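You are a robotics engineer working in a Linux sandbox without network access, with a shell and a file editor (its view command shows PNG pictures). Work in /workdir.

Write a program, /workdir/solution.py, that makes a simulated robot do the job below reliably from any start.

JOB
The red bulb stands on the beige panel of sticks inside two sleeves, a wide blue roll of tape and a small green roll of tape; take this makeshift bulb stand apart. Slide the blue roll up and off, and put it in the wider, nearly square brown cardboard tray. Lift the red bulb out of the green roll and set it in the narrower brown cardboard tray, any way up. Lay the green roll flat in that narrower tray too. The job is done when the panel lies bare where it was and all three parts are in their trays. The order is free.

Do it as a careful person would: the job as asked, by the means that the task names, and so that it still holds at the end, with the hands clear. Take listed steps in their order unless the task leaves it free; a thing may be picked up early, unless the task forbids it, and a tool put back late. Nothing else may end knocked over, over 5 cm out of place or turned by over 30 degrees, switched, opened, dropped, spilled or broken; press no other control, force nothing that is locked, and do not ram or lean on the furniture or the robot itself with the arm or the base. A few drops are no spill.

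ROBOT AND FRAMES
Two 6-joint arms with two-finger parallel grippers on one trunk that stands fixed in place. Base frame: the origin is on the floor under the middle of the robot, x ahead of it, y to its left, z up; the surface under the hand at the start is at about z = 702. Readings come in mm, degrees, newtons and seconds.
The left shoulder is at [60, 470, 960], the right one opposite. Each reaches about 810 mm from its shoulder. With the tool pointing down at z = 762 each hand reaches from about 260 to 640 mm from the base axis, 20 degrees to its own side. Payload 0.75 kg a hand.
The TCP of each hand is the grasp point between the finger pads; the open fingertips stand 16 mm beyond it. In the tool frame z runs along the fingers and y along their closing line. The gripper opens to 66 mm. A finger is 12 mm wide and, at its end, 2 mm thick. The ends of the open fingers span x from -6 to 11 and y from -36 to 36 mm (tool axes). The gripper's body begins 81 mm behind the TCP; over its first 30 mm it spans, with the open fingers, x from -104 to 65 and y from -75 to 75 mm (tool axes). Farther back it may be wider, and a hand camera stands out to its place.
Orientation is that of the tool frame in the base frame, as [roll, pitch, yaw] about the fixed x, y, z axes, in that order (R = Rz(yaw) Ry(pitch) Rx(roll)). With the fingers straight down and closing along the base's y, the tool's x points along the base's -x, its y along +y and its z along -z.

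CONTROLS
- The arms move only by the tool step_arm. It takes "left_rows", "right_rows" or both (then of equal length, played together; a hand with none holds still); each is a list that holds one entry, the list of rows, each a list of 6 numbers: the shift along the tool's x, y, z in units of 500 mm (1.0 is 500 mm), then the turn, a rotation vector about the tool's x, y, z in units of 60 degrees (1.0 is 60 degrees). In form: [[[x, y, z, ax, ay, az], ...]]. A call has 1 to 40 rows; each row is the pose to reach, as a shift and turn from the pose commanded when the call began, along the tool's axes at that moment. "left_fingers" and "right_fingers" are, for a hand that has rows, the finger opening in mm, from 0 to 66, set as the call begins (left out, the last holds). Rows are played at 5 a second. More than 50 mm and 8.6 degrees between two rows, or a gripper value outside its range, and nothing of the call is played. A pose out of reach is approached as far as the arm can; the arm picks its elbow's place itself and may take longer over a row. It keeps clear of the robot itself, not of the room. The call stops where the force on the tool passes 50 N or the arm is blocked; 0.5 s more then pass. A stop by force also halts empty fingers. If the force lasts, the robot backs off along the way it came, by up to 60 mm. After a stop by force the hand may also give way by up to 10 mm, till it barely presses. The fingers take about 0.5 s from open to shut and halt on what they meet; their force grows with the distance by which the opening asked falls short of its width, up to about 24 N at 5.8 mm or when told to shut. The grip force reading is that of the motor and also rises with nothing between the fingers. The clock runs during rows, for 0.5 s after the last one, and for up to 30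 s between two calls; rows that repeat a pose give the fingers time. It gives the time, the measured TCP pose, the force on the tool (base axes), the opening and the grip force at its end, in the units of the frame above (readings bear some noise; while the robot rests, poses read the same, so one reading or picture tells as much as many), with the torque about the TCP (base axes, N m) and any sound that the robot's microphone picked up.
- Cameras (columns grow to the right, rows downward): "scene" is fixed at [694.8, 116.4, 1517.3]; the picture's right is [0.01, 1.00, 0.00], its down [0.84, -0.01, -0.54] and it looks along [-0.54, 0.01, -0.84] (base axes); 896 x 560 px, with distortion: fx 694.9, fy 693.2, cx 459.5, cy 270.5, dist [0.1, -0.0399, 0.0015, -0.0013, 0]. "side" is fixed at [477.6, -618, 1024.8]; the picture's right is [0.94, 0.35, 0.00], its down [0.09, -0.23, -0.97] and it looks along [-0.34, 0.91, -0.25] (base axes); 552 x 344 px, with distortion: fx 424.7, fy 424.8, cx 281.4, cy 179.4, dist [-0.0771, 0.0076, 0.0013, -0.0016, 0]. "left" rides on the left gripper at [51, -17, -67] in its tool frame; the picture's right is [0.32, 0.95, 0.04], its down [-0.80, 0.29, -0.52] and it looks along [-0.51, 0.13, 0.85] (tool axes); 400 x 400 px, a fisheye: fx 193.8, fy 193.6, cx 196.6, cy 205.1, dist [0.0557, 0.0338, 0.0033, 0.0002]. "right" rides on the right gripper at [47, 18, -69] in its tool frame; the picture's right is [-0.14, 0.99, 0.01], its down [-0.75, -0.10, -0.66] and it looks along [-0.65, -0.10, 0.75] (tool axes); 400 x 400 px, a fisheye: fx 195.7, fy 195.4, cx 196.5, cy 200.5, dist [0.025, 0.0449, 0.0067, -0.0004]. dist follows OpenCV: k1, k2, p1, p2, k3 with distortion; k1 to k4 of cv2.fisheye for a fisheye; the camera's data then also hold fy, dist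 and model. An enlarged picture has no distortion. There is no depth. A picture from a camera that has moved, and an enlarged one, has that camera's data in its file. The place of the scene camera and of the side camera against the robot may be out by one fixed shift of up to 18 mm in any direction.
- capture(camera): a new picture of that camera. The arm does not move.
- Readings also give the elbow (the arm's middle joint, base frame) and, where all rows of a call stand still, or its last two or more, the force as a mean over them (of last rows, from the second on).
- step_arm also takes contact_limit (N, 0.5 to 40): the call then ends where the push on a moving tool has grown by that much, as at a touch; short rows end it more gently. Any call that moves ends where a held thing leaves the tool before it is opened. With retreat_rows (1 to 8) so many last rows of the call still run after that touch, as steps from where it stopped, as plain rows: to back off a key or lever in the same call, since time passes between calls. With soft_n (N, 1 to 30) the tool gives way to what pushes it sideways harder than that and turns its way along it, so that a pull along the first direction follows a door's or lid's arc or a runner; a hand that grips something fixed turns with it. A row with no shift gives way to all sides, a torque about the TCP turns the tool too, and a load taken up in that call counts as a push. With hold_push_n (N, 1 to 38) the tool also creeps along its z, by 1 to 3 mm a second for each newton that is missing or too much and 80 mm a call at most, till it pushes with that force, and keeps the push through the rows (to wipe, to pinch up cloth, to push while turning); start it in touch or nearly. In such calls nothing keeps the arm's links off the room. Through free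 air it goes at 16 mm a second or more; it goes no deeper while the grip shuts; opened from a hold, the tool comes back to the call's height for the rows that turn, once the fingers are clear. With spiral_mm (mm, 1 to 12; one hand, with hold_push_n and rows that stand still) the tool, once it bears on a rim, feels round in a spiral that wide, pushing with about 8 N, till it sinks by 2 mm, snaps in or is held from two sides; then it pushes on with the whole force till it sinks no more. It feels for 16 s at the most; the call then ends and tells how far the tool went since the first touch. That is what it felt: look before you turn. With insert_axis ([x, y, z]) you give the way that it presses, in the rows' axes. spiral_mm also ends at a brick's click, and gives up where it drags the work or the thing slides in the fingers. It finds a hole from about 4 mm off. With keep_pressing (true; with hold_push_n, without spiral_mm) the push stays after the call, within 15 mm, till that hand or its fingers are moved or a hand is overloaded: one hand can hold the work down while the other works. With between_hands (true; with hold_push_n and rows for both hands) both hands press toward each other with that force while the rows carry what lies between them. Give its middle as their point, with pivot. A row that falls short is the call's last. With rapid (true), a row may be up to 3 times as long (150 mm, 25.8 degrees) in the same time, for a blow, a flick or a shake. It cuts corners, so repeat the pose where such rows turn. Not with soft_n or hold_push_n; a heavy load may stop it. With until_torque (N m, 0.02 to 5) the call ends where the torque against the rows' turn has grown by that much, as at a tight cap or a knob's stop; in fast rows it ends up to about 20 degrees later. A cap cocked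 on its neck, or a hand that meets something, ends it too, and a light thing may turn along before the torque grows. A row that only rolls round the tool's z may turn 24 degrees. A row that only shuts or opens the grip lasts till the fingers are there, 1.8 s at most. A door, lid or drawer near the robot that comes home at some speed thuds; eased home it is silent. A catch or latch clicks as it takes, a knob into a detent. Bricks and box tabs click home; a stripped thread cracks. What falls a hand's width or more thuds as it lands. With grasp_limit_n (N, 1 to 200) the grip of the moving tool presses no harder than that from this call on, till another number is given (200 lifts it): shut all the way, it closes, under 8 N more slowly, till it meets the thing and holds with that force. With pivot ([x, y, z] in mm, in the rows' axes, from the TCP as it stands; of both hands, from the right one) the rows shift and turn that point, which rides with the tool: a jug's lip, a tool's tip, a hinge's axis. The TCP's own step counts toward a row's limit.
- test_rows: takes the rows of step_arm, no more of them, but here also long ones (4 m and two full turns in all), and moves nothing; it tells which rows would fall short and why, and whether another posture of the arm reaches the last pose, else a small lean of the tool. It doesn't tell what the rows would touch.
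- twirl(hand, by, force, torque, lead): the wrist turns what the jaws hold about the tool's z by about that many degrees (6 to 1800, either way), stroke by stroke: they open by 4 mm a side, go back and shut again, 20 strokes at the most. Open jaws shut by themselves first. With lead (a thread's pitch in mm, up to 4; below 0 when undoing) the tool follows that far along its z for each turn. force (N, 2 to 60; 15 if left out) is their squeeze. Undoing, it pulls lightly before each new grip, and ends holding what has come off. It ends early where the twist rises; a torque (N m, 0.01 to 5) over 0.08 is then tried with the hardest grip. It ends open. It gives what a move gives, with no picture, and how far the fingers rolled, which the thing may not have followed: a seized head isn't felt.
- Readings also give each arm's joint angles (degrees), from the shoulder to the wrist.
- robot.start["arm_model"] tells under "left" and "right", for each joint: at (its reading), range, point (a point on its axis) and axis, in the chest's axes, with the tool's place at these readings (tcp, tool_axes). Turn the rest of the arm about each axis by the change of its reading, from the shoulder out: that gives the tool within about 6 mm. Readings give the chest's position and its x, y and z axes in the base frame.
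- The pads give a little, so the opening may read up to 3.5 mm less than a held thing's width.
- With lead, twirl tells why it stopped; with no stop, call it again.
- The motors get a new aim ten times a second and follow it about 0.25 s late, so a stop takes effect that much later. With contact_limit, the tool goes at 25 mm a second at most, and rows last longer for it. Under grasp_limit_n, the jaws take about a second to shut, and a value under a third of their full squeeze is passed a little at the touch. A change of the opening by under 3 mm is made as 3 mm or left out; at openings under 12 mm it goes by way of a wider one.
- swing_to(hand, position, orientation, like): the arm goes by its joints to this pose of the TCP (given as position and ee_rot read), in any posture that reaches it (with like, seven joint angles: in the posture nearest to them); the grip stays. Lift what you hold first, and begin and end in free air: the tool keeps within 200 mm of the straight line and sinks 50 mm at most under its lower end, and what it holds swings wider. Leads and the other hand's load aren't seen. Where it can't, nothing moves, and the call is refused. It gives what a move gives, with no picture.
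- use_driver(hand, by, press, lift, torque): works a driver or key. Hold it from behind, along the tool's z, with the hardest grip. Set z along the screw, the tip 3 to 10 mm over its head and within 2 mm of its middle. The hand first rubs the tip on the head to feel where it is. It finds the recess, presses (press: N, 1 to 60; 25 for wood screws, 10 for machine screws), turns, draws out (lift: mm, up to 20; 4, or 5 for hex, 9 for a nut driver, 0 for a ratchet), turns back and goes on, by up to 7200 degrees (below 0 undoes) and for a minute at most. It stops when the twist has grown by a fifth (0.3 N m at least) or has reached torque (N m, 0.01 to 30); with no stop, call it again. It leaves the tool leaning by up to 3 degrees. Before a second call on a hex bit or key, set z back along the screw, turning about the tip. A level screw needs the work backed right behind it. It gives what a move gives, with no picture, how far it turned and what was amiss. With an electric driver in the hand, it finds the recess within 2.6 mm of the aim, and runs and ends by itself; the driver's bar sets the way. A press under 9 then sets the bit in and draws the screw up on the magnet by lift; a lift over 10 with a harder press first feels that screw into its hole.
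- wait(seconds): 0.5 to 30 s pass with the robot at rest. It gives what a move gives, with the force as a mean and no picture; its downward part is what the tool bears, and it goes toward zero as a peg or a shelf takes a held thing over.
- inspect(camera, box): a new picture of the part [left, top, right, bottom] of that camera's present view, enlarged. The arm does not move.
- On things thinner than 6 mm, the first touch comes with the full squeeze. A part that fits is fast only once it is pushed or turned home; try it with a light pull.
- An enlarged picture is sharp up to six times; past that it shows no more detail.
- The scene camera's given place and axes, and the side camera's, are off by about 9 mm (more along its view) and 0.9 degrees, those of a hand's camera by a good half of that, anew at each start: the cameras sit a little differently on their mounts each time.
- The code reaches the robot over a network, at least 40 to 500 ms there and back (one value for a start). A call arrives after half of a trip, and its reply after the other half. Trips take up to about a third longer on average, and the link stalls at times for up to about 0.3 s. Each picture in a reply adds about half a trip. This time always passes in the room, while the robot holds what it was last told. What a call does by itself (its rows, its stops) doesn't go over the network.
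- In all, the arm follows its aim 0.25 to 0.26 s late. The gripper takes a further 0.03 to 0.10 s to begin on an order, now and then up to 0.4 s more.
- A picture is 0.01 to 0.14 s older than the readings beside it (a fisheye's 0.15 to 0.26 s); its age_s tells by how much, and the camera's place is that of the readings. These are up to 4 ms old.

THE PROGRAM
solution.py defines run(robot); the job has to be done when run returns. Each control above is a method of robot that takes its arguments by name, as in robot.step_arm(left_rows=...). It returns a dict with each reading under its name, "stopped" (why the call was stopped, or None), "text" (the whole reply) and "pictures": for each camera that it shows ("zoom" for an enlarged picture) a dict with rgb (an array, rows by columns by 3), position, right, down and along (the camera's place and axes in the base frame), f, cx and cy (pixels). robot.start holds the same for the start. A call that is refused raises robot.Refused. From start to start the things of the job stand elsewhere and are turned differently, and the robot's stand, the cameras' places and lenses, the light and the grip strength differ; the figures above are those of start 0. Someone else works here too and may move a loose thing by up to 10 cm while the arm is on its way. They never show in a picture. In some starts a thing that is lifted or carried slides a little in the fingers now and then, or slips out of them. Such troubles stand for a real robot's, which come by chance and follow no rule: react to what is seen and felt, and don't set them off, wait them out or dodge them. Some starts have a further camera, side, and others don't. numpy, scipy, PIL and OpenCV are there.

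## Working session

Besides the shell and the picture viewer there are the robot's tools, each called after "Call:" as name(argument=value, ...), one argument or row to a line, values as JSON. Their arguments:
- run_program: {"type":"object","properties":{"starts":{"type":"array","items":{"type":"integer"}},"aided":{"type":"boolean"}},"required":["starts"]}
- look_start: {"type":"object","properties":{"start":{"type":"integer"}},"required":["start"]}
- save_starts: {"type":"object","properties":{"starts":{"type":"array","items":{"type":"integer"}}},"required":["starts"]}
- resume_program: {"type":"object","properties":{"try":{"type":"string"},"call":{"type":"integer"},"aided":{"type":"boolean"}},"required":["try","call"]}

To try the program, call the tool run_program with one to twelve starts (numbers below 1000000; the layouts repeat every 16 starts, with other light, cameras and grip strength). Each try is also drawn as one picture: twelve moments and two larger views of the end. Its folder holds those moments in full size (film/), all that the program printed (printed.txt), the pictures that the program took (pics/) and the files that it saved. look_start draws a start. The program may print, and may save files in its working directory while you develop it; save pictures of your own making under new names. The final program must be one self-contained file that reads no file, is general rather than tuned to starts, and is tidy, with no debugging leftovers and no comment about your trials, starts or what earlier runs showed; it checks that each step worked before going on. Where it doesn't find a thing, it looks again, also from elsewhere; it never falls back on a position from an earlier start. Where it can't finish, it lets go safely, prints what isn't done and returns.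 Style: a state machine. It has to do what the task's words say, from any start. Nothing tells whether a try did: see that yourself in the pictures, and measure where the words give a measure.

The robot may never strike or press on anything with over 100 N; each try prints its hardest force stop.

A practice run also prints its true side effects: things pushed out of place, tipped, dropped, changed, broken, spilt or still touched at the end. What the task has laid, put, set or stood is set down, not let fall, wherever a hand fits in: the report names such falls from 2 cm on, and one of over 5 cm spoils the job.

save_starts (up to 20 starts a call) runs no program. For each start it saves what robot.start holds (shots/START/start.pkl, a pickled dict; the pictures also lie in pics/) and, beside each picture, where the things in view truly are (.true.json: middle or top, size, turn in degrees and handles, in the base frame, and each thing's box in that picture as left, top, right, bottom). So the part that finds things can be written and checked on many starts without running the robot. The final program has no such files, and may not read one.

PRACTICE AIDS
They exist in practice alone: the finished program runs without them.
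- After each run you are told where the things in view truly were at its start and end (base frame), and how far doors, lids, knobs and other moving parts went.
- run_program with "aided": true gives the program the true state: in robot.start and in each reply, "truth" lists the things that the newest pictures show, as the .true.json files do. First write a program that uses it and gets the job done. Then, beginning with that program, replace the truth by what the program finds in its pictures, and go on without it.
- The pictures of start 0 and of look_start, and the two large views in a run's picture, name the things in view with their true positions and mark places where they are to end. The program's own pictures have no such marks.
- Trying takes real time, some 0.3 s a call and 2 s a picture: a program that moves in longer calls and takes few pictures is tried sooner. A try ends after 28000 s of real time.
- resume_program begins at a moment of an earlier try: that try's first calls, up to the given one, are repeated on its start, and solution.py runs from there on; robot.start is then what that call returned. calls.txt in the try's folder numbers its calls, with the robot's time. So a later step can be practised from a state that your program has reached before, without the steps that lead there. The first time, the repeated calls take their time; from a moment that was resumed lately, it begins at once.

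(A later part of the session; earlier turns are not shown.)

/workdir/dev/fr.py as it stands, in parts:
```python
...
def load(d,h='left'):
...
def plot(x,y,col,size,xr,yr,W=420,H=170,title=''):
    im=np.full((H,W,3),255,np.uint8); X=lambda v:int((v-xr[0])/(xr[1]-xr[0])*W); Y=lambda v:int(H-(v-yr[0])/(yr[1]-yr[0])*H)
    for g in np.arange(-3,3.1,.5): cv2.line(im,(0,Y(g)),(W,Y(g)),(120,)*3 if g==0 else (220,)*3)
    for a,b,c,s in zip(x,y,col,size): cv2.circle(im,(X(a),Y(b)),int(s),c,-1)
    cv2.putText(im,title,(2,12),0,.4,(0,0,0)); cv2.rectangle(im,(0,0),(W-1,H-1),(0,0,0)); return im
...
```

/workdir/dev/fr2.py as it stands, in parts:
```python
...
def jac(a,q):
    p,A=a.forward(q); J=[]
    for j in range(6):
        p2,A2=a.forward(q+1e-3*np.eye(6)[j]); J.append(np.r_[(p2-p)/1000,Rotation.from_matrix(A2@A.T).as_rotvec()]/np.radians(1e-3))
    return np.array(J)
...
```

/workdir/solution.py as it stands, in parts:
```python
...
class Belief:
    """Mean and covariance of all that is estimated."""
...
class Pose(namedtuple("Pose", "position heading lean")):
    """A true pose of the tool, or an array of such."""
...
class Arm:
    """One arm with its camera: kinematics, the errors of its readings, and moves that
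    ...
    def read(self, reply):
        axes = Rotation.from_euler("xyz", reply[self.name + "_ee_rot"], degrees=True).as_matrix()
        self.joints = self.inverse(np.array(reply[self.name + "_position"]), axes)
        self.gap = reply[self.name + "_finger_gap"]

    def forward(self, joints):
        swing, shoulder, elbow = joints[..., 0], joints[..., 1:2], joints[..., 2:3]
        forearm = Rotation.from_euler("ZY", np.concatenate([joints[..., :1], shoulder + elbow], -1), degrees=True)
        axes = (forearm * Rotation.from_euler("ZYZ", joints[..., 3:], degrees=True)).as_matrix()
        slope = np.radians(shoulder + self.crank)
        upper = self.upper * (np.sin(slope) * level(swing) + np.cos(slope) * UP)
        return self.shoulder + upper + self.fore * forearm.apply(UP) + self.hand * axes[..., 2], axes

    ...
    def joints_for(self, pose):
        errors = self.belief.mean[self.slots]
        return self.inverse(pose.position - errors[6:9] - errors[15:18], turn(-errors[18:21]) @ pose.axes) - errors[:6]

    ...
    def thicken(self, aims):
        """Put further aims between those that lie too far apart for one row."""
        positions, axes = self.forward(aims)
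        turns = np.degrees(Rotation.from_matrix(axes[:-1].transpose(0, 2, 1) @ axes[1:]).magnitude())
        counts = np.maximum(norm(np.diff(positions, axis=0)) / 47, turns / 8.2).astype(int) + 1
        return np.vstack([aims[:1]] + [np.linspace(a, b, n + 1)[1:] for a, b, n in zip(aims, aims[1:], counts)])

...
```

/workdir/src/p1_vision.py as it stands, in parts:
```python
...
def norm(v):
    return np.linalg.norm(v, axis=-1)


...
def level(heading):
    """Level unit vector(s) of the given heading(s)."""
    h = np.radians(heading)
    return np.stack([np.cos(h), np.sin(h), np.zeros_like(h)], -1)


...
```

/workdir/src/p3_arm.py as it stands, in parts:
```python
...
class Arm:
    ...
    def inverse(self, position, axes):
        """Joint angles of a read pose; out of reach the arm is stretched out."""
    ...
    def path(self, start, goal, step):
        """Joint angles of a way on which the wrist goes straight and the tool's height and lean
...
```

View /workdir/pics/fr.png

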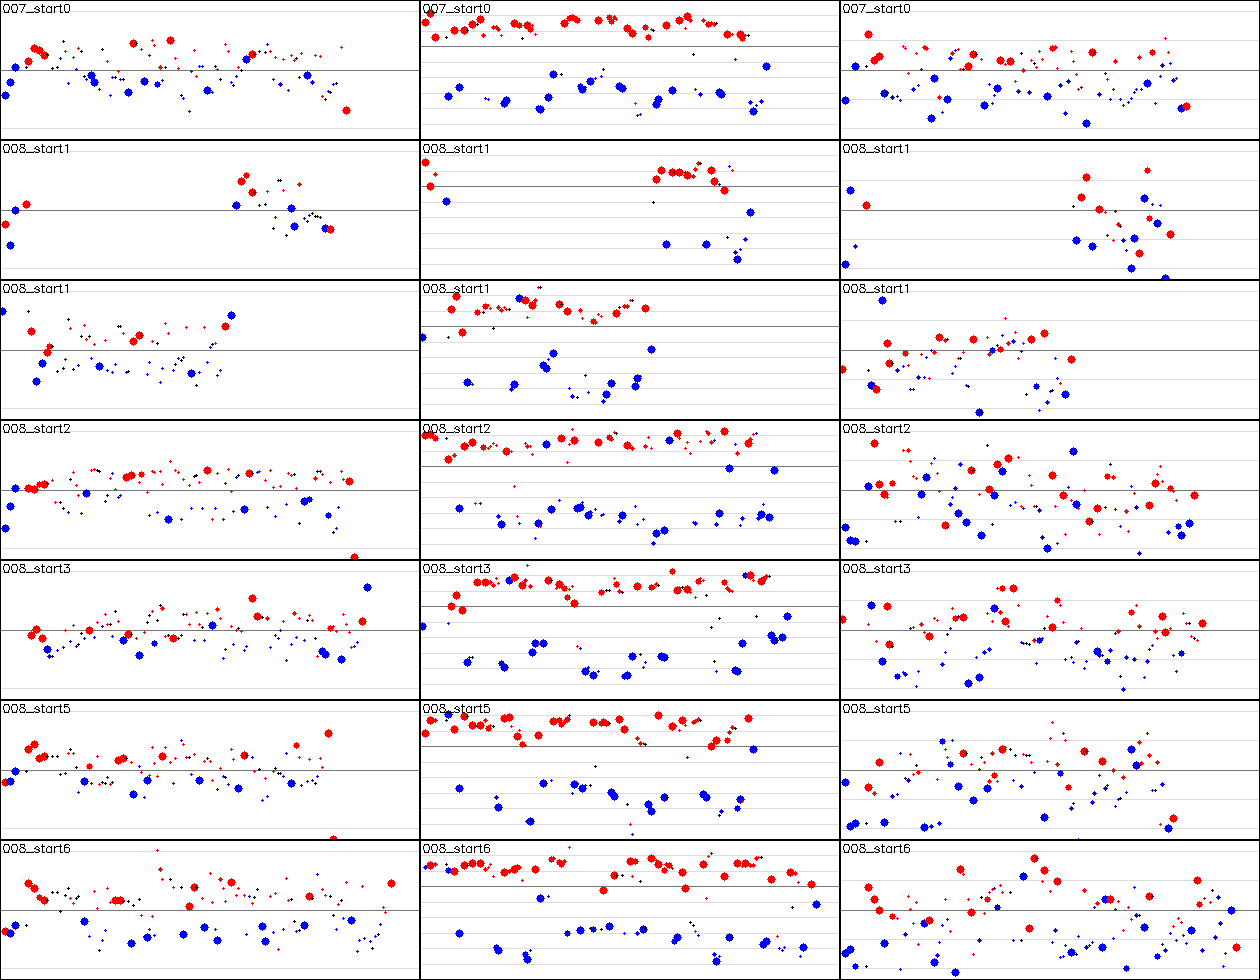

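```bash
cd /workdir && cat > dev/fr3.py <<'E'
import sys; sys.path.insert(0,'dev')
from fr2 import *
a,o=load('runs/'+sys.argv[1],sys.argv[2])
for e in o:
    if int(sys.argv[3])<=e['i']<=int(sys.argv[4]):
        tau=jac(a,e['q'])@np.r_[e['F'],e['T']]
        print(e['i'],'n%d %.1fs'%(len(e['aims'])-1,e['dt']),'q',e['q'][1:3],'daim',(e['aims'][-1]-e['aims'][0])[[0,1,2,4]],'dq',(e['q']-e['q0'])[[0,1,2,4]],'lead',(e['aims'][-1]-e['q'])[[0,1,2,4]],'tau',tau[[0,1,2,4]].round(1))
E
python3 dev/fr3.py 007_start0 left 96 127
```

```text
96 n32 8.4s q [ 31.74 100.01] daim [ 16.53 -26.74  58.36 -25.65] dq [ 16.48 -24.95  57.54 -25.22] lead [ 0.12 -1.65  0.57 -0.22] tau [ 0.   0.4 -4.5 -2.9]
97 n6 1.9s q [ 31.74 100.01] daim [0. 0. 0. 0.] dq [0. 0. 0. 0.] lead [ 0.12 -1.65  0.57 -0.22] tau [-0.2  0.7 -4.3 -2.9]
99 n6 2.4s q [35.64 99.23] daim [-0.05  6.14 -1.5  -2.85] dq [-0.04  3.9  -0.78 -2.79] lead [ 0.11  0.59 -0.14 -0.29] tau [-0.5  0.4  4.   2.8]
101 n6 2.6s q [35.88 98.87] daim [0. 0. 0. 0.] dq [ 0.01  0.24 -0.36  0.21] lead [ 0.11  0.36  0.22 -0.5 ] tau [-0.2  0.8  4.3  2.3]
102 n5 1.7s q [38.   99.32] daim [-0.26  2.52  0.36 -1.98] dq [-0.31  2.12  0.45 -2.52] lead [0.16 0.75 0.13 0.04] tau [-0.2 -2.8 -2.4 -0.3]
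103 n3 1.3s q [38.53 98.89] daim [ 0.22  0.37 -0.77  0.6 ] dq [ 0.28  0.53 -0.43  0.67] lead [ 0.1   0.59 -0.21 -0.04] tau [-0.6  1.2  5.   2.6]
104 n3 1.3s q [38.54 98.4 ] daim [-0.44 -1.09 -0.32 -0.23] dq [-0.2   0.01 -0.49 -0.3 ] lead [-0.14 -0.5  -0.04  0.03] tau [0.6 0.7 1.  0.3]
105 n3 1.4s q [38.49 99.  ] daim [ 0.34 -1.16  1.07  0.22] dq [ 0.15 -0.05  0.59  0.2 ] lead [ 0.06 -1.62  0.44  0.05] tau [-0.1  1.1 -3.5 -2.9]
107 n3 1.7s q [37.85 98.78] daim [-0.77 -0.8  -0.87 -0.01] dq [-0.54 -0.65 -0.22  0.08] lead [-0.17 -1.77 -0.21 -0.03] tau [0.1 3.5 1.9 0.2]
108 n3 1.4s q [38.35 98.66] daim [ 0.64  2.86 -0.22 -0.22] dq [ 0.44  0.5  -0.12 -0.29] lead [ 0.04  0.59 -0.32  0.04] tau [-0.1 -0.2  3.   2.2]
110 n4 1.9s q [39.44 98.39] daim [-0.46  0.99 -0.21 -0.84] dq [-0.19  1.09 -0.27 -0.83] lead [-0.24  0.48 -0.26  0.02] tau [0.  0.3 3.3 2.3]
111 n4 1.5s q [40.34 98.19] daim [ 0.35  0.93 -0.13 -0.68] dq [ 0.06  0.9  -0.2  -0.35] lead [ 0.05  0.51 -0.18 -0.3 ] tau [-0.7  0.2  4.   2.7]
112 n4 1.6s q [41.22 97.92] daim [-0.01  0.86 -0.17 -0.97] dq [ 0.03  0.88 -0.27 -0.89] lead [ 0.01  0.49 -0.08 -0.38] tau [-0.5  0.7  3.6  2.3]
113 n6 2.1s q [41.21 97.87] daim [0. 0. 0. 0.] dq [-0.02 -0.01 -0.04 -0.22] lead [ 0.03  0.5  -0.04 -0.16] tau [-0.4 -0.5  3.8  2.5]
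114 n6 1.9s q [39.42 98.45] daim [-0.42 -4.01  1.12  2.05] dq [-0.28 -1.79  0.58  1.67] lead [-0.11 -1.72  0.5   0.22] tau [ 0.8  0.8 -3.9 -3.1]
115 n6 1.9s q [36.04 98.1 ] daim [ 0.39 -3.45 -0.9   3.18] dq [ 0.16 -3.38 -0.35  3.52] lead [ 0.11 -1.79 -0.05 -0.12] tau [ 0.2  4.3  2.5 -0.1]
117 n19 5.0s q [46.43 77.3 ] daim [-26.51  12.15 -20.67   3.73] dq [-26.25  10.39 -20.8    4.08] lead [-0.14 -0.03  0.08 -0.47] tau [-0.9  1.   4.8  3.4]
119 n3 1.9s q [46.91 78.49] daim [-0.97  0.49  1.71 -2.39] dq [-0.9   0.48  1.18 -2.4 ] lead [-0.2  -0.02  0.61 -0.46] tau [ 0.7 -2.7 -2.2 -0.5]
120 n3 1.4s q [46.86 78.1 ] daim [ 0.37 -0.86 -1.25 -0.01] dq [ 0.13 -0.05 -0.39 -0.33] lead [ 0.03 -0.84 -0.25 -0.14] tau [-0.1  1.7  3.4  1.9]
122 n6 2.4s q [48.49 77.87] daim [ 0.39  2.43  0.23 -1.32] dq [ 0.41  1.63 -0.23 -1.22] lead [ 0.01 -0.03  0.21 -0.23] tau [-0.2 -0.6  1.3  1.4]
123 n5 1.7s q [49.67 77.22] daim [-0.31  1.05 -0.46 -0.74] dq [ 0.03  1.18 -0.65 -0.17] lead [-0.33 -0.16  0.4  -0.81] tau [-0.1  1.5  5.2  3.4]
124 n4 1.6s q [50.15 77.44] daim [-0.1   0.59  0.68 -1.06] dq [-0.07  0.48  0.22 -1.42] lead [-0.37 -0.05  0.86 -0.45] tau [ 0.4 -2.4 -1.9 -0.3]
125 n6 2.1s q [50.15 77.67] daim [0. 0. 0. 0.] dq [-0.07 -0.    0.23 -0.25] lead [-0.3  -0.05  0.63 -0.2 ] tau [ 0.7 -2.7 -2.2 -0.5]
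126 n6 1.9s q [49.33 77.44] daim [ 0.03 -2.99 -0.43  2.59] dq [ 0.02 -0.81 -0.23  2.15] lead [-0.29 -2.22  0.43  0.25] tau [-0.2  0.4 -4.6 -3.5]
127 n7 2.1s q [44.25 76.89] daim [ 0.03 -5.35 -0.85  4.7 ] dq [-0.07 -5.08 -0.55  5.07] lead [-0.19 -2.49  0.13 -0.12] tau [ 0.2  3.6  1.3 -0.5]
```

```bash
cd /workdir && cat src/p*.py > solution.py && cat >> solution.py <<'E'
def run(robot):
    import pickle
    a=Arm(robot,'left',Belief()); rng=np.random.default_rng(0); cmd=[a.joints.copy()]; L=[]
    def to(q,n=1,hold=0):
        aims=a.thicken(np.vstack([np.linspace(cmd[0],q,n+1)]+[q]*hold)); P,A=a.forward(aims)
        rows=np.c_[(P[1:]-P[0])@A[0]/500,Rotation.from_matrix(A[0].T@A[1:]).as_rotvec(degrees=True)/60]
        r=robot.step_arm(left_rows=[rows.tolist()]); a.read(r); cmd[0]=q.copy(); L.append(('s',q.copy(),a.joints.copy(),r))
    def wait(s):
        r=robot.wait(seconds=s); a.read(r); L.append(('w',cmd[0].copy(),a.joints.copy(),r))
    q0=a.joints_for(Pose(np.array([400,130,880.]),180.,0.)); to(q0,10)
    for k in range(3): wait(1)
    for k in range(4): to(q0)
    for j,st,n in((2,.1,16),(1,.15,20),(0,.05,12)):
        q=q0.copy()
        for sg in(1,-1,-1,1):
            for k in range(n): q[j]+=sg*st; to(q)
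            wait(1); to(q)
    q=q0.copy()
    for k in range(40):
        q=q0+rng.normal(size=6)*[.5,2,1,.3,.6,.3]; to(q,2); wait(.5); wait(1); to(q)
    pickle.dump(L,open('L.pkl','wb'))
E
```

```text
(no output)
```

Call:
run_program(
  starts=[0],
  aided=true,
)

```text
start 0: the program ran to its end; ended at 422 s after 384 calls; force stops 0; side effects: none; picture: runs/009_start0/film.png
truly, at the start (base frame, mm): masking tape middle [362.0, 169.0, 717.0], turned 69.0 degrees; stick tray middle [422.0, -14.0, 709.0], turned -89.0 degrees; red night bulb middle [362.0, 169.0, 738.0], turned -75.0 degrees; bulb tray top [258.0, 7.0, 706.0], turned -98.0 degrees; insulating tape middle [362.0, 169.0, 714.0], turned 165.0 degrees; bulb tray middle [258.0, 7.0, 712.0], turned -98.0 degrees; popsicle stick middle [529.0, -54.0, 703.0], turned 157.0 degrees; popsicle stick middle [540.0, -144.0, 703.0], turned -13.0 degrees; popsicle stick middle [453.0, 416.0, 703.0], turned -32.0 degrees; popsicle stick middle [533.0, -191.0, 703.0], turned -2.0 degrees; stick panel middle [362.0, 169.0, 704.0], turned -89.0 degrees; popsicle stick middle [563.0, -3.0, 703.0], turned -126.0 degrees; hot glue stick middle [517.0, -273.0, 711.0], turned -90.0 degrees; popsicle stick middle [520.0, 442.0, 703.0], turned -6.0 degrees; hot glue stick middle [533.0, -274.0, 711.0], turned -88.0 degrees; refill tray middle [541.0, -274.0, 709.0], turned -89.0 degrees
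truly, at the end (base frame, mm): masking tape middle [362.0, 169.0, 717.0], turned 69.0 degrees; stick tray middle [422.0, -14.0, 709.0], turned -89.0 degrees; red night bulb middle [362.0, 169.0, 738.0], turned -75.0 degrees; bulb tray top [258.0, 7.0, 706.0], turned -98.0 degrees; insulating tape middle [362.0, 169.0, 714.0], turned 165.0 degrees; stick panel middle [362.0, 169.0, 704.0], turned -89.0 degrees; bulb tray middle [258.0, 7.0, 712.0], turned -98.0 degrees; popsicle stick middle [563.0, -3.0, 703.0], turned -126.0 degrees; square-ended popsicle stick middle [631.0, 116.0, 728.0], turned 16.0 degrees; lamp holder middle [631.0, 100.0, 727.0], turned -178.0 degrees; popsicle stick middle [529.0, -54.0, 703.0], turned 157.0 degrees; popsicle stick middle [658.0, 143.0, 703.0], turned 179.0 degrees; popsicle stick middle [540.0, -144.0, 703.0], turned -13.0 degrees; popsicle stick middle [453.0, 416.0, 703.0], turned -32.0 degrees; popsicle stick middle [533.0, -191.0, 703.0], turned -2.0 degrees; hot glue stick middle [517.0, -273.0, 711.0], turned -90.0 degrees
```

```bash
cd /workdir && cat > dev/fr4.py <<'E'
import sys; sys.path.insert(0,'dev')
from fr import *
L=pickle.load(open('runs/009_start0/L.pkl','rb'))
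c=np.array([l[1] for l in L]); q=np.array([l[2] for l in L]); k=np.array([l[0]=='w' for l in L]); n=np.arange(len(L))
ims=[]
for j in (0,1,2,4):
    ims.append(plot(np.r_[n,n],np.r_[c[:,j]-c[0,j],q[:,j]-c[0,j]],[(0,160,0)]*len(n)+[(255,0,0) if w else (0,0,255) for w in k],[1]*len(n)+[2]*len(n),(0,300),[(-1,1),(-3.5,3.5),(-2,2),0,(-1,1)][j],W=1500,H=250))
cv2.imwrite('pics/fr.png',np.vstack(ims))
E
python3 dev/fr4.py
```

```text
(no output)
```

View /workdir/pics/fr.png

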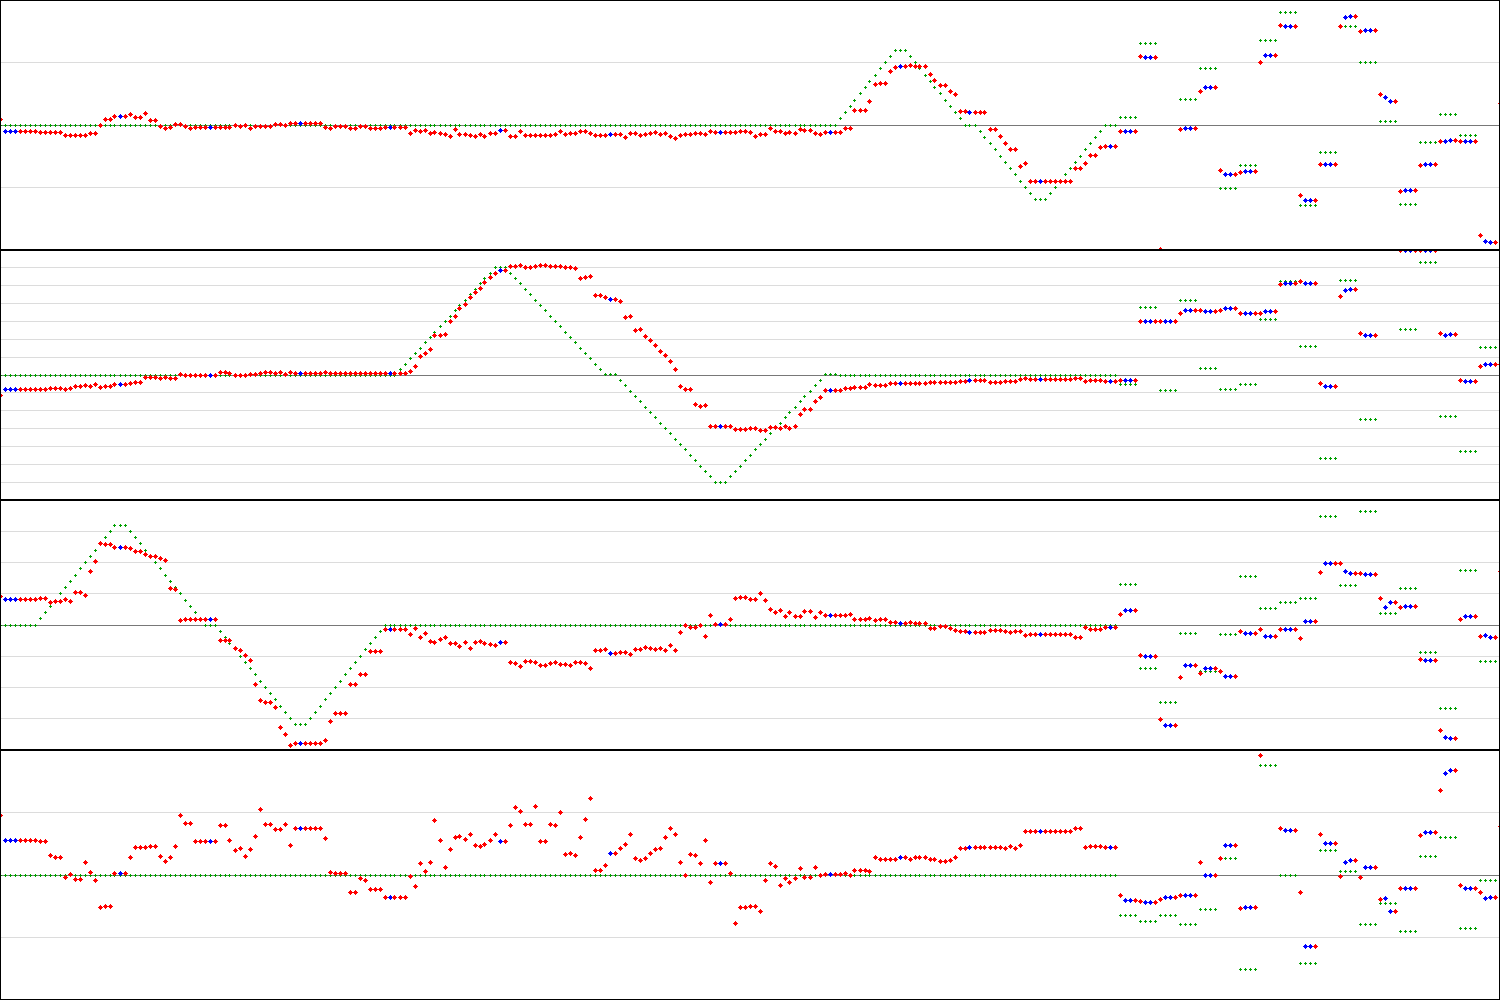

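```bash
cd /workdir && cat >> dev/fr4.py <<'E'
qr=np.array([l[3]['left_joint angles'] for l in L]); print(qr[:,2].std()); qr=np.delete(qr,2,1)
print((q-qr).mean(0),(q-qr).std(0))
for i in list(range(0,130,4)): print(i,L[i][0],(c[i]-c[0])[1:3],qr[i],q[i]-qr[i],L[i][3]['left_elbow'],L[i][3]['chest position'])
E
python3 dev/fr4.py
```

```text
0.0
[-90.08   0.     0.01   0.59  -0.05 -90.15] [0.66 0.04 0.06 0.46 0.06 0.42]
0 s [0. 0.] [45.  29.5 81.9 -0.4 68.9 45.1] [-89.94  -0.01   0.04   0.78   0.03 -90.17] [201.1, 329.0, 1192.1] [-0.1, -0.1, 960.0]
4 s [0. 0.] [45.  29.6 81.9 -0.4 68.8 45.2] [-90.03   0.06  -0.01   0.86  -0.06 -90.4 ] [200.9, 328.1, 1191.1] [-0.1, -0.1, 960.0]
8 s [0.  0.1] [45.1 29.6 81.9 -0.4 68.8 45.2] [-90.14   0.04   0.01   0.86  -0.07 -90.41] [200.9, 328.1, 1191.1] [-0.1, -0.1, 960.0]
12 s [0.  0.5] [45.1 29.6 81.9 -0.4 68.6 45.2] [-90.14   0.09  -0.05   0.86   0.   -90.41] [200.9, 328.1, 1191.1] [-0.1, -0.1, 960.0]
16 s [0.  0.9] [45.1 29.8 81.9 -0.4 68.6 45.2] [-90.17  -0.07   0.1    0.86  -0.18 -90.44] [201.8, 328.2, 1190.9] [-0.1, -0.1, 960.0]
20 s [0.  1.3] [45.  29.8 82.7 -0.2 68.3 45. ] [-89.99  -0.08   0.09   0.5   -0.1  -90.1 ] [201.8, 328.2, 1190.9] [-0.1, -0.1, 960.0]
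24 w [0.  1.6] [44.9 29.8 82.7 -0.2 68.5 45. ] [-89.81  -0.     0.02   0.35  -0.03 -89.97] [201.8, 328.2, 1190.9] [-0.1, -0.1, 960.0]
28 s [0.  1.3] [44.9 29.8 82.7 -0.2 68.7 45. ] [-89.82   0.06  -0.04   0.43  -0.02 -90.  ] [201.8, 328.2, 1190.9] [-0.1, -0.1, 960.0]
32 s [0.  0.9] [45.  30.  82.5 -0.4 68.7 45.1] [-89.99  -0.03   0.05   0.86  -0.09 -90.16] [202.1, 327.0, 1190.0] [-0.1, -0.1, 960.0]
36 s [0.  0.5] [45.  30.1 81.6 -0.4 69.  45.1] [-89.98  -0.02  -0.05   0.86  -0.07 -90.15] [203.0, 326.9, 1189.9] [-0.1, -0.1, 960.0]
40 s [0.  0.1] [45.  30.1 81.5 -0.2 68.8 45. ] [-90.    -0.04   0.07   0.43  -0.07 -90.09] [203.0, 326.9, 1189.9] [-0.1, -0.1, 960.0]
44 s [ 0.  -0.1] [45.  30.1 81.3 -0.2 68.8 45. ] [-90.     0.02  -0.07   0.43   0.06 -90.09] [203.0, 326.9, 1189.9] [-0.1, -0.1, 960.0]
48 s [ 0.  -0.5] [45.  30.1 81.  -0.2 68.8 45. ] [-90.    -0.05   0.07   0.43  -0.13 -90.08] [203.0, 326.9, 1189.9] [-0.1, -0.1, 960.0]
52 s [ 0.  -0.9] [45.  30.1 80.3 -0.2 69.  45. ] [-90.     0.01  -0.03   0.43  -0.02 -90.07] [203.0, 326.9, 1189.9] [-0.1, -0.1, 960.0]
56 s [ 0.  -1.3] [45.  30.1 79.9 -0.2 68.9 45. ] [-89.98   0.04  -0.07   0.43  -0.08 -90.05] [203.0, 326.9, 1189.9] [-0.1, -0.1, 960.0]
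60 w [ 0.  -1.6] [45.  30.1 79.5 -0.2 68.9 45. ] [-89.97   0.     0.08   0.43  -0.07 -90.04] [203.0, 326.9, 1189.9] [-0.1, -0.1, 960.0]
64 s [ 0.  -1.3] [45.  30.1 79.5 -0.2 68.9 45. ] [-89.97   0.     0.08   0.43  -0.07 -90.04] [203.0, 326.9, 1189.9] [-0.1, -0.1, 960.0]
68 s [ 0.  -0.9] [45.  30.1 80.  -0.2 68.6 45. ] [-90.     0.01   0.07   0.43  -0.13 -90.07] [203.0, 326.9, 1189.9] [-0.1, -0.1, 960.0]
72 s [ 0.  -0.5] [45.  30.1 80.7 -0.2 68.4 45. ] [-90.     0.01  -0.01   0.43   0.03 -90.08] [203.0, 326.9, 1189.9] [-0.1, -0.1, 960.0]
76 s [ 0.  -0.1] [45.  30.1 81.  -0.2 68.4 45. ] [-90.01   0.     0.06   0.43  -0.06 -90.09] [203.0, 326.9, 1189.9] [-0.1, -0.1, 960.0]
80 s [0.15 0.  ] [45.  30.1 81.3 -0.2 68.4 45. ] [-90.     0.01   0.1    0.43  -0.12 -90.09] [203.0, 326.9, 1189.9] [-0.1, -0.1, 960.0]
84 s [0.75 0.  ] [45.1 30.6 81.3 -0.3 68.5 45.1] [-90.13  -0.01  -0.02   0.6    0.05 -90.24] [204.0, 325.9, 1188.1] [-0.1, -0.1, 960.0]
88 s [1.35 0.  ] [45.1 31.2 81.2 -0.3 68.8 45.1] [-90.15  -0.05   0.04   0.6   -0.06 -90.26] [206.0, 324.0, 1186.0] [-0.1, -0.1, 960.0]
92 s [1.95 0.  ] [45.1 31.9 81.2 -0.3 68.8 45.1] [-90.16   0.03  -0.06   0.6   -0.03 -90.26] [207.8, 321.9, 1183.0] [-0.1, -0.1, 960.0]
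96 s [2.55 0.  ] [45.1 32.5 81.2 -0.2 68.8 45.1] [-90.16  -0.01   0.02   0.5   -0.11 -90.25] [209.2, 319.9, 1181.1] [-0.1, -0.1, 960.0]
100 w [3. 0.] [45.1 33.  81.2 -0.2 68.8 45.1] [-90.13  -0.03  -0.     0.43  -0.08 -90.18] [211.0, 319.0, 1179.1] [-0.1, -0.1, 960.0]
104 s [2.55 0.  ] [45.1 33.1 80.9 -0.2 69.  45.1] [-90.14   0.02  -0.08   0.43  -0.04 -90.19] [211.0, 319.0, 1179.1] [-0.1, -0.1, 960.0]
108 s [1.95 0.  ] [45.1 33.1 80.9 -0.3 68.7 45.1] [-90.17   0.03  -0.06   0.6    0.02 -90.25] [211.0, 319.0, 1179.1] [-0.1, -0.1, 960.0]
112 s [1.35 0.  ] [45.1 33.1 80.8 -0.3 69.  45.1] [-90.14  -0.01   0.06   0.53  -0.04 -90.19] [211.0, 319.0, 1179.1] [-0.1, -0.1, 960.0]
116 s [0.75 0.  ] [45.1 32.8 80.9 -0.3 68.8 45.1] [-90.13  -0.03  -0.02   0.6   -0.04 -90.22] [210.0, 320.0, 1180.1] [-0.1, -0.1, 960.0]
120 s [0.15 0.  ] [45.1 32.3 81.  -0.3 68.6 45.1] [-90.17  -0.02   0.07   0.6   -0.11 -90.27] [208.9, 321.0, 1182.1] [-0.1, -0.1, 960.0]
124 s [-0.15  0.  ] [45.1 32.2 81.  -0.3 68.8 45.1] [-90.16  -0.07   0.04   0.6   -0.13 -90.26] [208.1, 320.8, 1181.9] [-0.1, -0.1, 960.0]
128 s [-0.75  0.  ] [45.1 31.3 81.1 -0.2 68.6 45. ] [-90.17   0.02  -0.01   0.5   -0.02 -90.08] [205.9, 324.2, 1185.2] [-0.1, -0.1, 960.0]
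```

```bash
cd /workdir && cat > dev/fr5.py <<'E'
import sys; sys.path.insert(0,'dev')
from fr import *
for d in sorted(glob.glob('runs/%s*'%sys.argv[1])):
    for h in('left','right'):
        a,o=load(d,h)
        if len(o)<45: continue
        q=np.array([e['q'] for e in o]); m=q-np.array([e['q0'] for e in o]); P,A=a.forward(np.array([e['aims'][-1] for e in o])); q00=o[0]['aims'][0]; P0,A0=a.forward(q00)
        last=np.array([e['aims'][-2]-e['aims'][-3] for e in o]); sg=np.sign(last); ok=(abs(last)>.1)&(m*sg>.3)
        p,ax=a.forward(q); wr=p-a.hand*ax[:,:,2]; r2=norm((wr-a.shoulder)[:,:2]); rh=((p-wr)*level(q[:,0])).sum(1); r3=r2-a.upper*np.sin(np.radians(q[:,1]+a.crank))
        def res(x,full=False):
            P1,A1=a.forward(q00+[0,x[0],x[1],0,x[2],0]); E=A1@A0.T; l=a.inverse(P1+(P-P0)@E.T,E@A)-q
            g=np.c_[0*r2,r2+.3*rh,r3+.3*rh,0*r2,rh,0*r2]/500
            e=(l-g*x[3:9]-sg*x[9:15])*ok
            return e if full else np.r_[e.ravel(),.05*x]
        f=least_squares(res,np.zeros(15),loss='soft_l1',f_scale=.3); e=res(f.x,1)
        print(d[5:],h[0],'q0',q00[1:3].round(),'l0',f.x[:3],'c',f.x[[4,5,7]],'w',f.x[9:],'rms',np.sqrt((e**2).sum(0)/ok.sum(0)))
E
python3 dev/fr5.py '00[78]'
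```

```text
007_start0 l q0 [-0. 92.] l0 [-0.69 -0.35  0.09] c [-1.6  -0.34 -0.91] w [0.1  1.15 0.31 0.06 0.12 0.13] rms [0.07 0.15 0.17 0.25 0.24 0.22]
008_start1 r q0 [13. 90.] l0 [-0.4  -0.49  0.02] c [-1.18 -0.88 -0.28] w [0.03 1.22 0.23 0.17 0.13 0.18] rms [0.05 0.17 0.22 0.33 0.23 0.37]
008_start2 l q0 [ 2. 89.] l0 [-0.75 -0.33  0.04] c [-1.5  -0.62 -0.48] w [0.14 1.26 0.33 0.12 0.14 0.13] rms [0.05 0.2  0.39 0.23 0.3  0.23]
008_start3 r q0 [13. 80.] l0 [-0.6  -0.17 -0.29] c [-1.06 -1.23 -0.14] w [0.13 1.23 0.4  0.11 0.17 0.1 ] rms [0.08 0.23 0.26 0.32 0.25 0.29]
008_start5 l q0 [11. 95.] l0 [-0.58 -0.3   0.11] c [-1.35 -0.36 -0.21] w [0.08 1.19 0.33 0.13 0.22 0.1 ] rms [0.1  0.23 0.35 0.18 0.24 0.25]
008_start6 l q0 [17. 81.] l0 [-0.64 -0.35  0.1 ] c [-1.31 -0.48 -0.5 ] w [0.24 1.26 0.42 0.06 0.11 0.13] rms [0.13 0.19 0.26 0.41 0.26 0.42]
008_start7 l q0 [ 8. 76.] l0 [-0.66 -0.51  0.19] c [-1.55 -0.42  0.08] w [0.13 1.27 0.41 0.13 0.17 0.11] rms [0.01 0.24 0.28 0.31 0.31 0.31]
```

```bash
cd /workdir && cat > dev/fr6.py <<'E'
import sys; sys.path.insert(0,'dev')
from fr import *
D=[]
for d in sorted(glob.glob('runs/%s*'%sys.argv[1])):
    for h in('left','right'):
        a,o=load(d,h)
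        if len(o)<45: continue
        q=np.array([e['q'] for e in o]); m=q-np.array([e['q0'] for e in o]); P,A=a.forward(np.array([e['aims'][-1] for e in o])); q00=o[0]['aims'][0]; P0,A0=a.forward(q00)
        last=np.array([e['aims'][-1]-e['aims'][max(0,len(e['aims'])-5)] for e in o]); sg=np.sign(last); ok=(abs(last)>.1)&(m*sg>.15)
        p,ax=a.forward(q); wr=p-a.hand*ax[:,:,2]; r2=norm((wr-a.shoulder)[:,:2]); rh=((p-wr)*level(q[:,0])).sum(1); r3=r2-a.upper*np.sin(np.radians(q[:,1]+a.crank))
        P1,A1=a.forward(q00+[0,-.62,-.35,0,0,0]); E=A1@A0.T; l=a.inverse(P1+(P-P0)@E.T,E@A)-q
        g=np.c_[0*r2,r2+.3*rh,r3+.3*rh,0*r2,rh,0*r2]/500; sl=l-g*[0,-1.35,-.6,0,-.35,0]
        e=sl-sg*[.12,1.23,.35,.11,.15,.13]
        k=np.flatnonzero(abs(last).max(1)>0)
        for i,i0 in zip(k[1:],k): D.append((e[i],e[i0],ok[i],ok[i0],sg[i],sg[i0],m[i],sl[i],sl[i0]))
e,e0,ok,ok0,sg,sg0,m,sl,sl0=map(np.array,zip(*D)); small=abs(m).max(1)<8
for j in range(6):
    s=''
    for nm,k in(('same',sg[:,j]==sg0[:,j]),('opp',sg[:,j]!=sg0[:,j])):
        k=k&ok[:,j]&ok0[:,j]&small
        if k.sum()>5: b=(e[k,j]*e0[k,j]).sum()/(e0[k,j]**2).sum(); s+=' %s n%d over %.2f rms %.2f b %.2f -> %.2f |'%(nm,k.sum(),(e[k,j]*sg[k,j]).mean(),e[k,j].std(),b,(e[k,j]-b*e0[k,j]).std())
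    print(j,s)
print(np.corrcoef(e[small&ok[:,1]&ok[:,2]][:,[1,2,4]].T))
E
python3 dev/fr6.py '00[78]'
```

```text
0  same n20 over 0.07 rms 0.11 b 0.50 -> 0.08 | opp n57 over 0.01 rms 0.09 b 0.24 -> 0.09 |
1  same n191 over -0.00 rms 0.21 b 0.37 -> 0.18 | opp n68 over -0.02 rms 0.21 b 0.21 -> 0.20 |
2  same n79 over 0.03 rms 0.37 b 0.04 -> 0.37 | opp n97 over 0.00 rms 0.29 b 0.13 -> 0.28 |
3  same n90 over -0.04 rms 0.33 b 0.23 -> 0.32 | opp n78 over 0.00 rms 0.28 b 0.43 -> 0.24 |
4  same n169 over -0.01 rms 0.26 b 0.22 -> 0.25 | opp n101 over 0.02 rms 0.30 b -0.09 -> 0.30 |
5  same n110 over -0.03 rms 0.33 b 0.28 -> 0.32 | opp n85 over 0.03 rms 0.26 b 0.23 -> 0.25 |
[[ 1.   -0.54  0.46]
 [-0.54  1.   -0.75]
 [ 0.46 -0.75  1.  ]]
```

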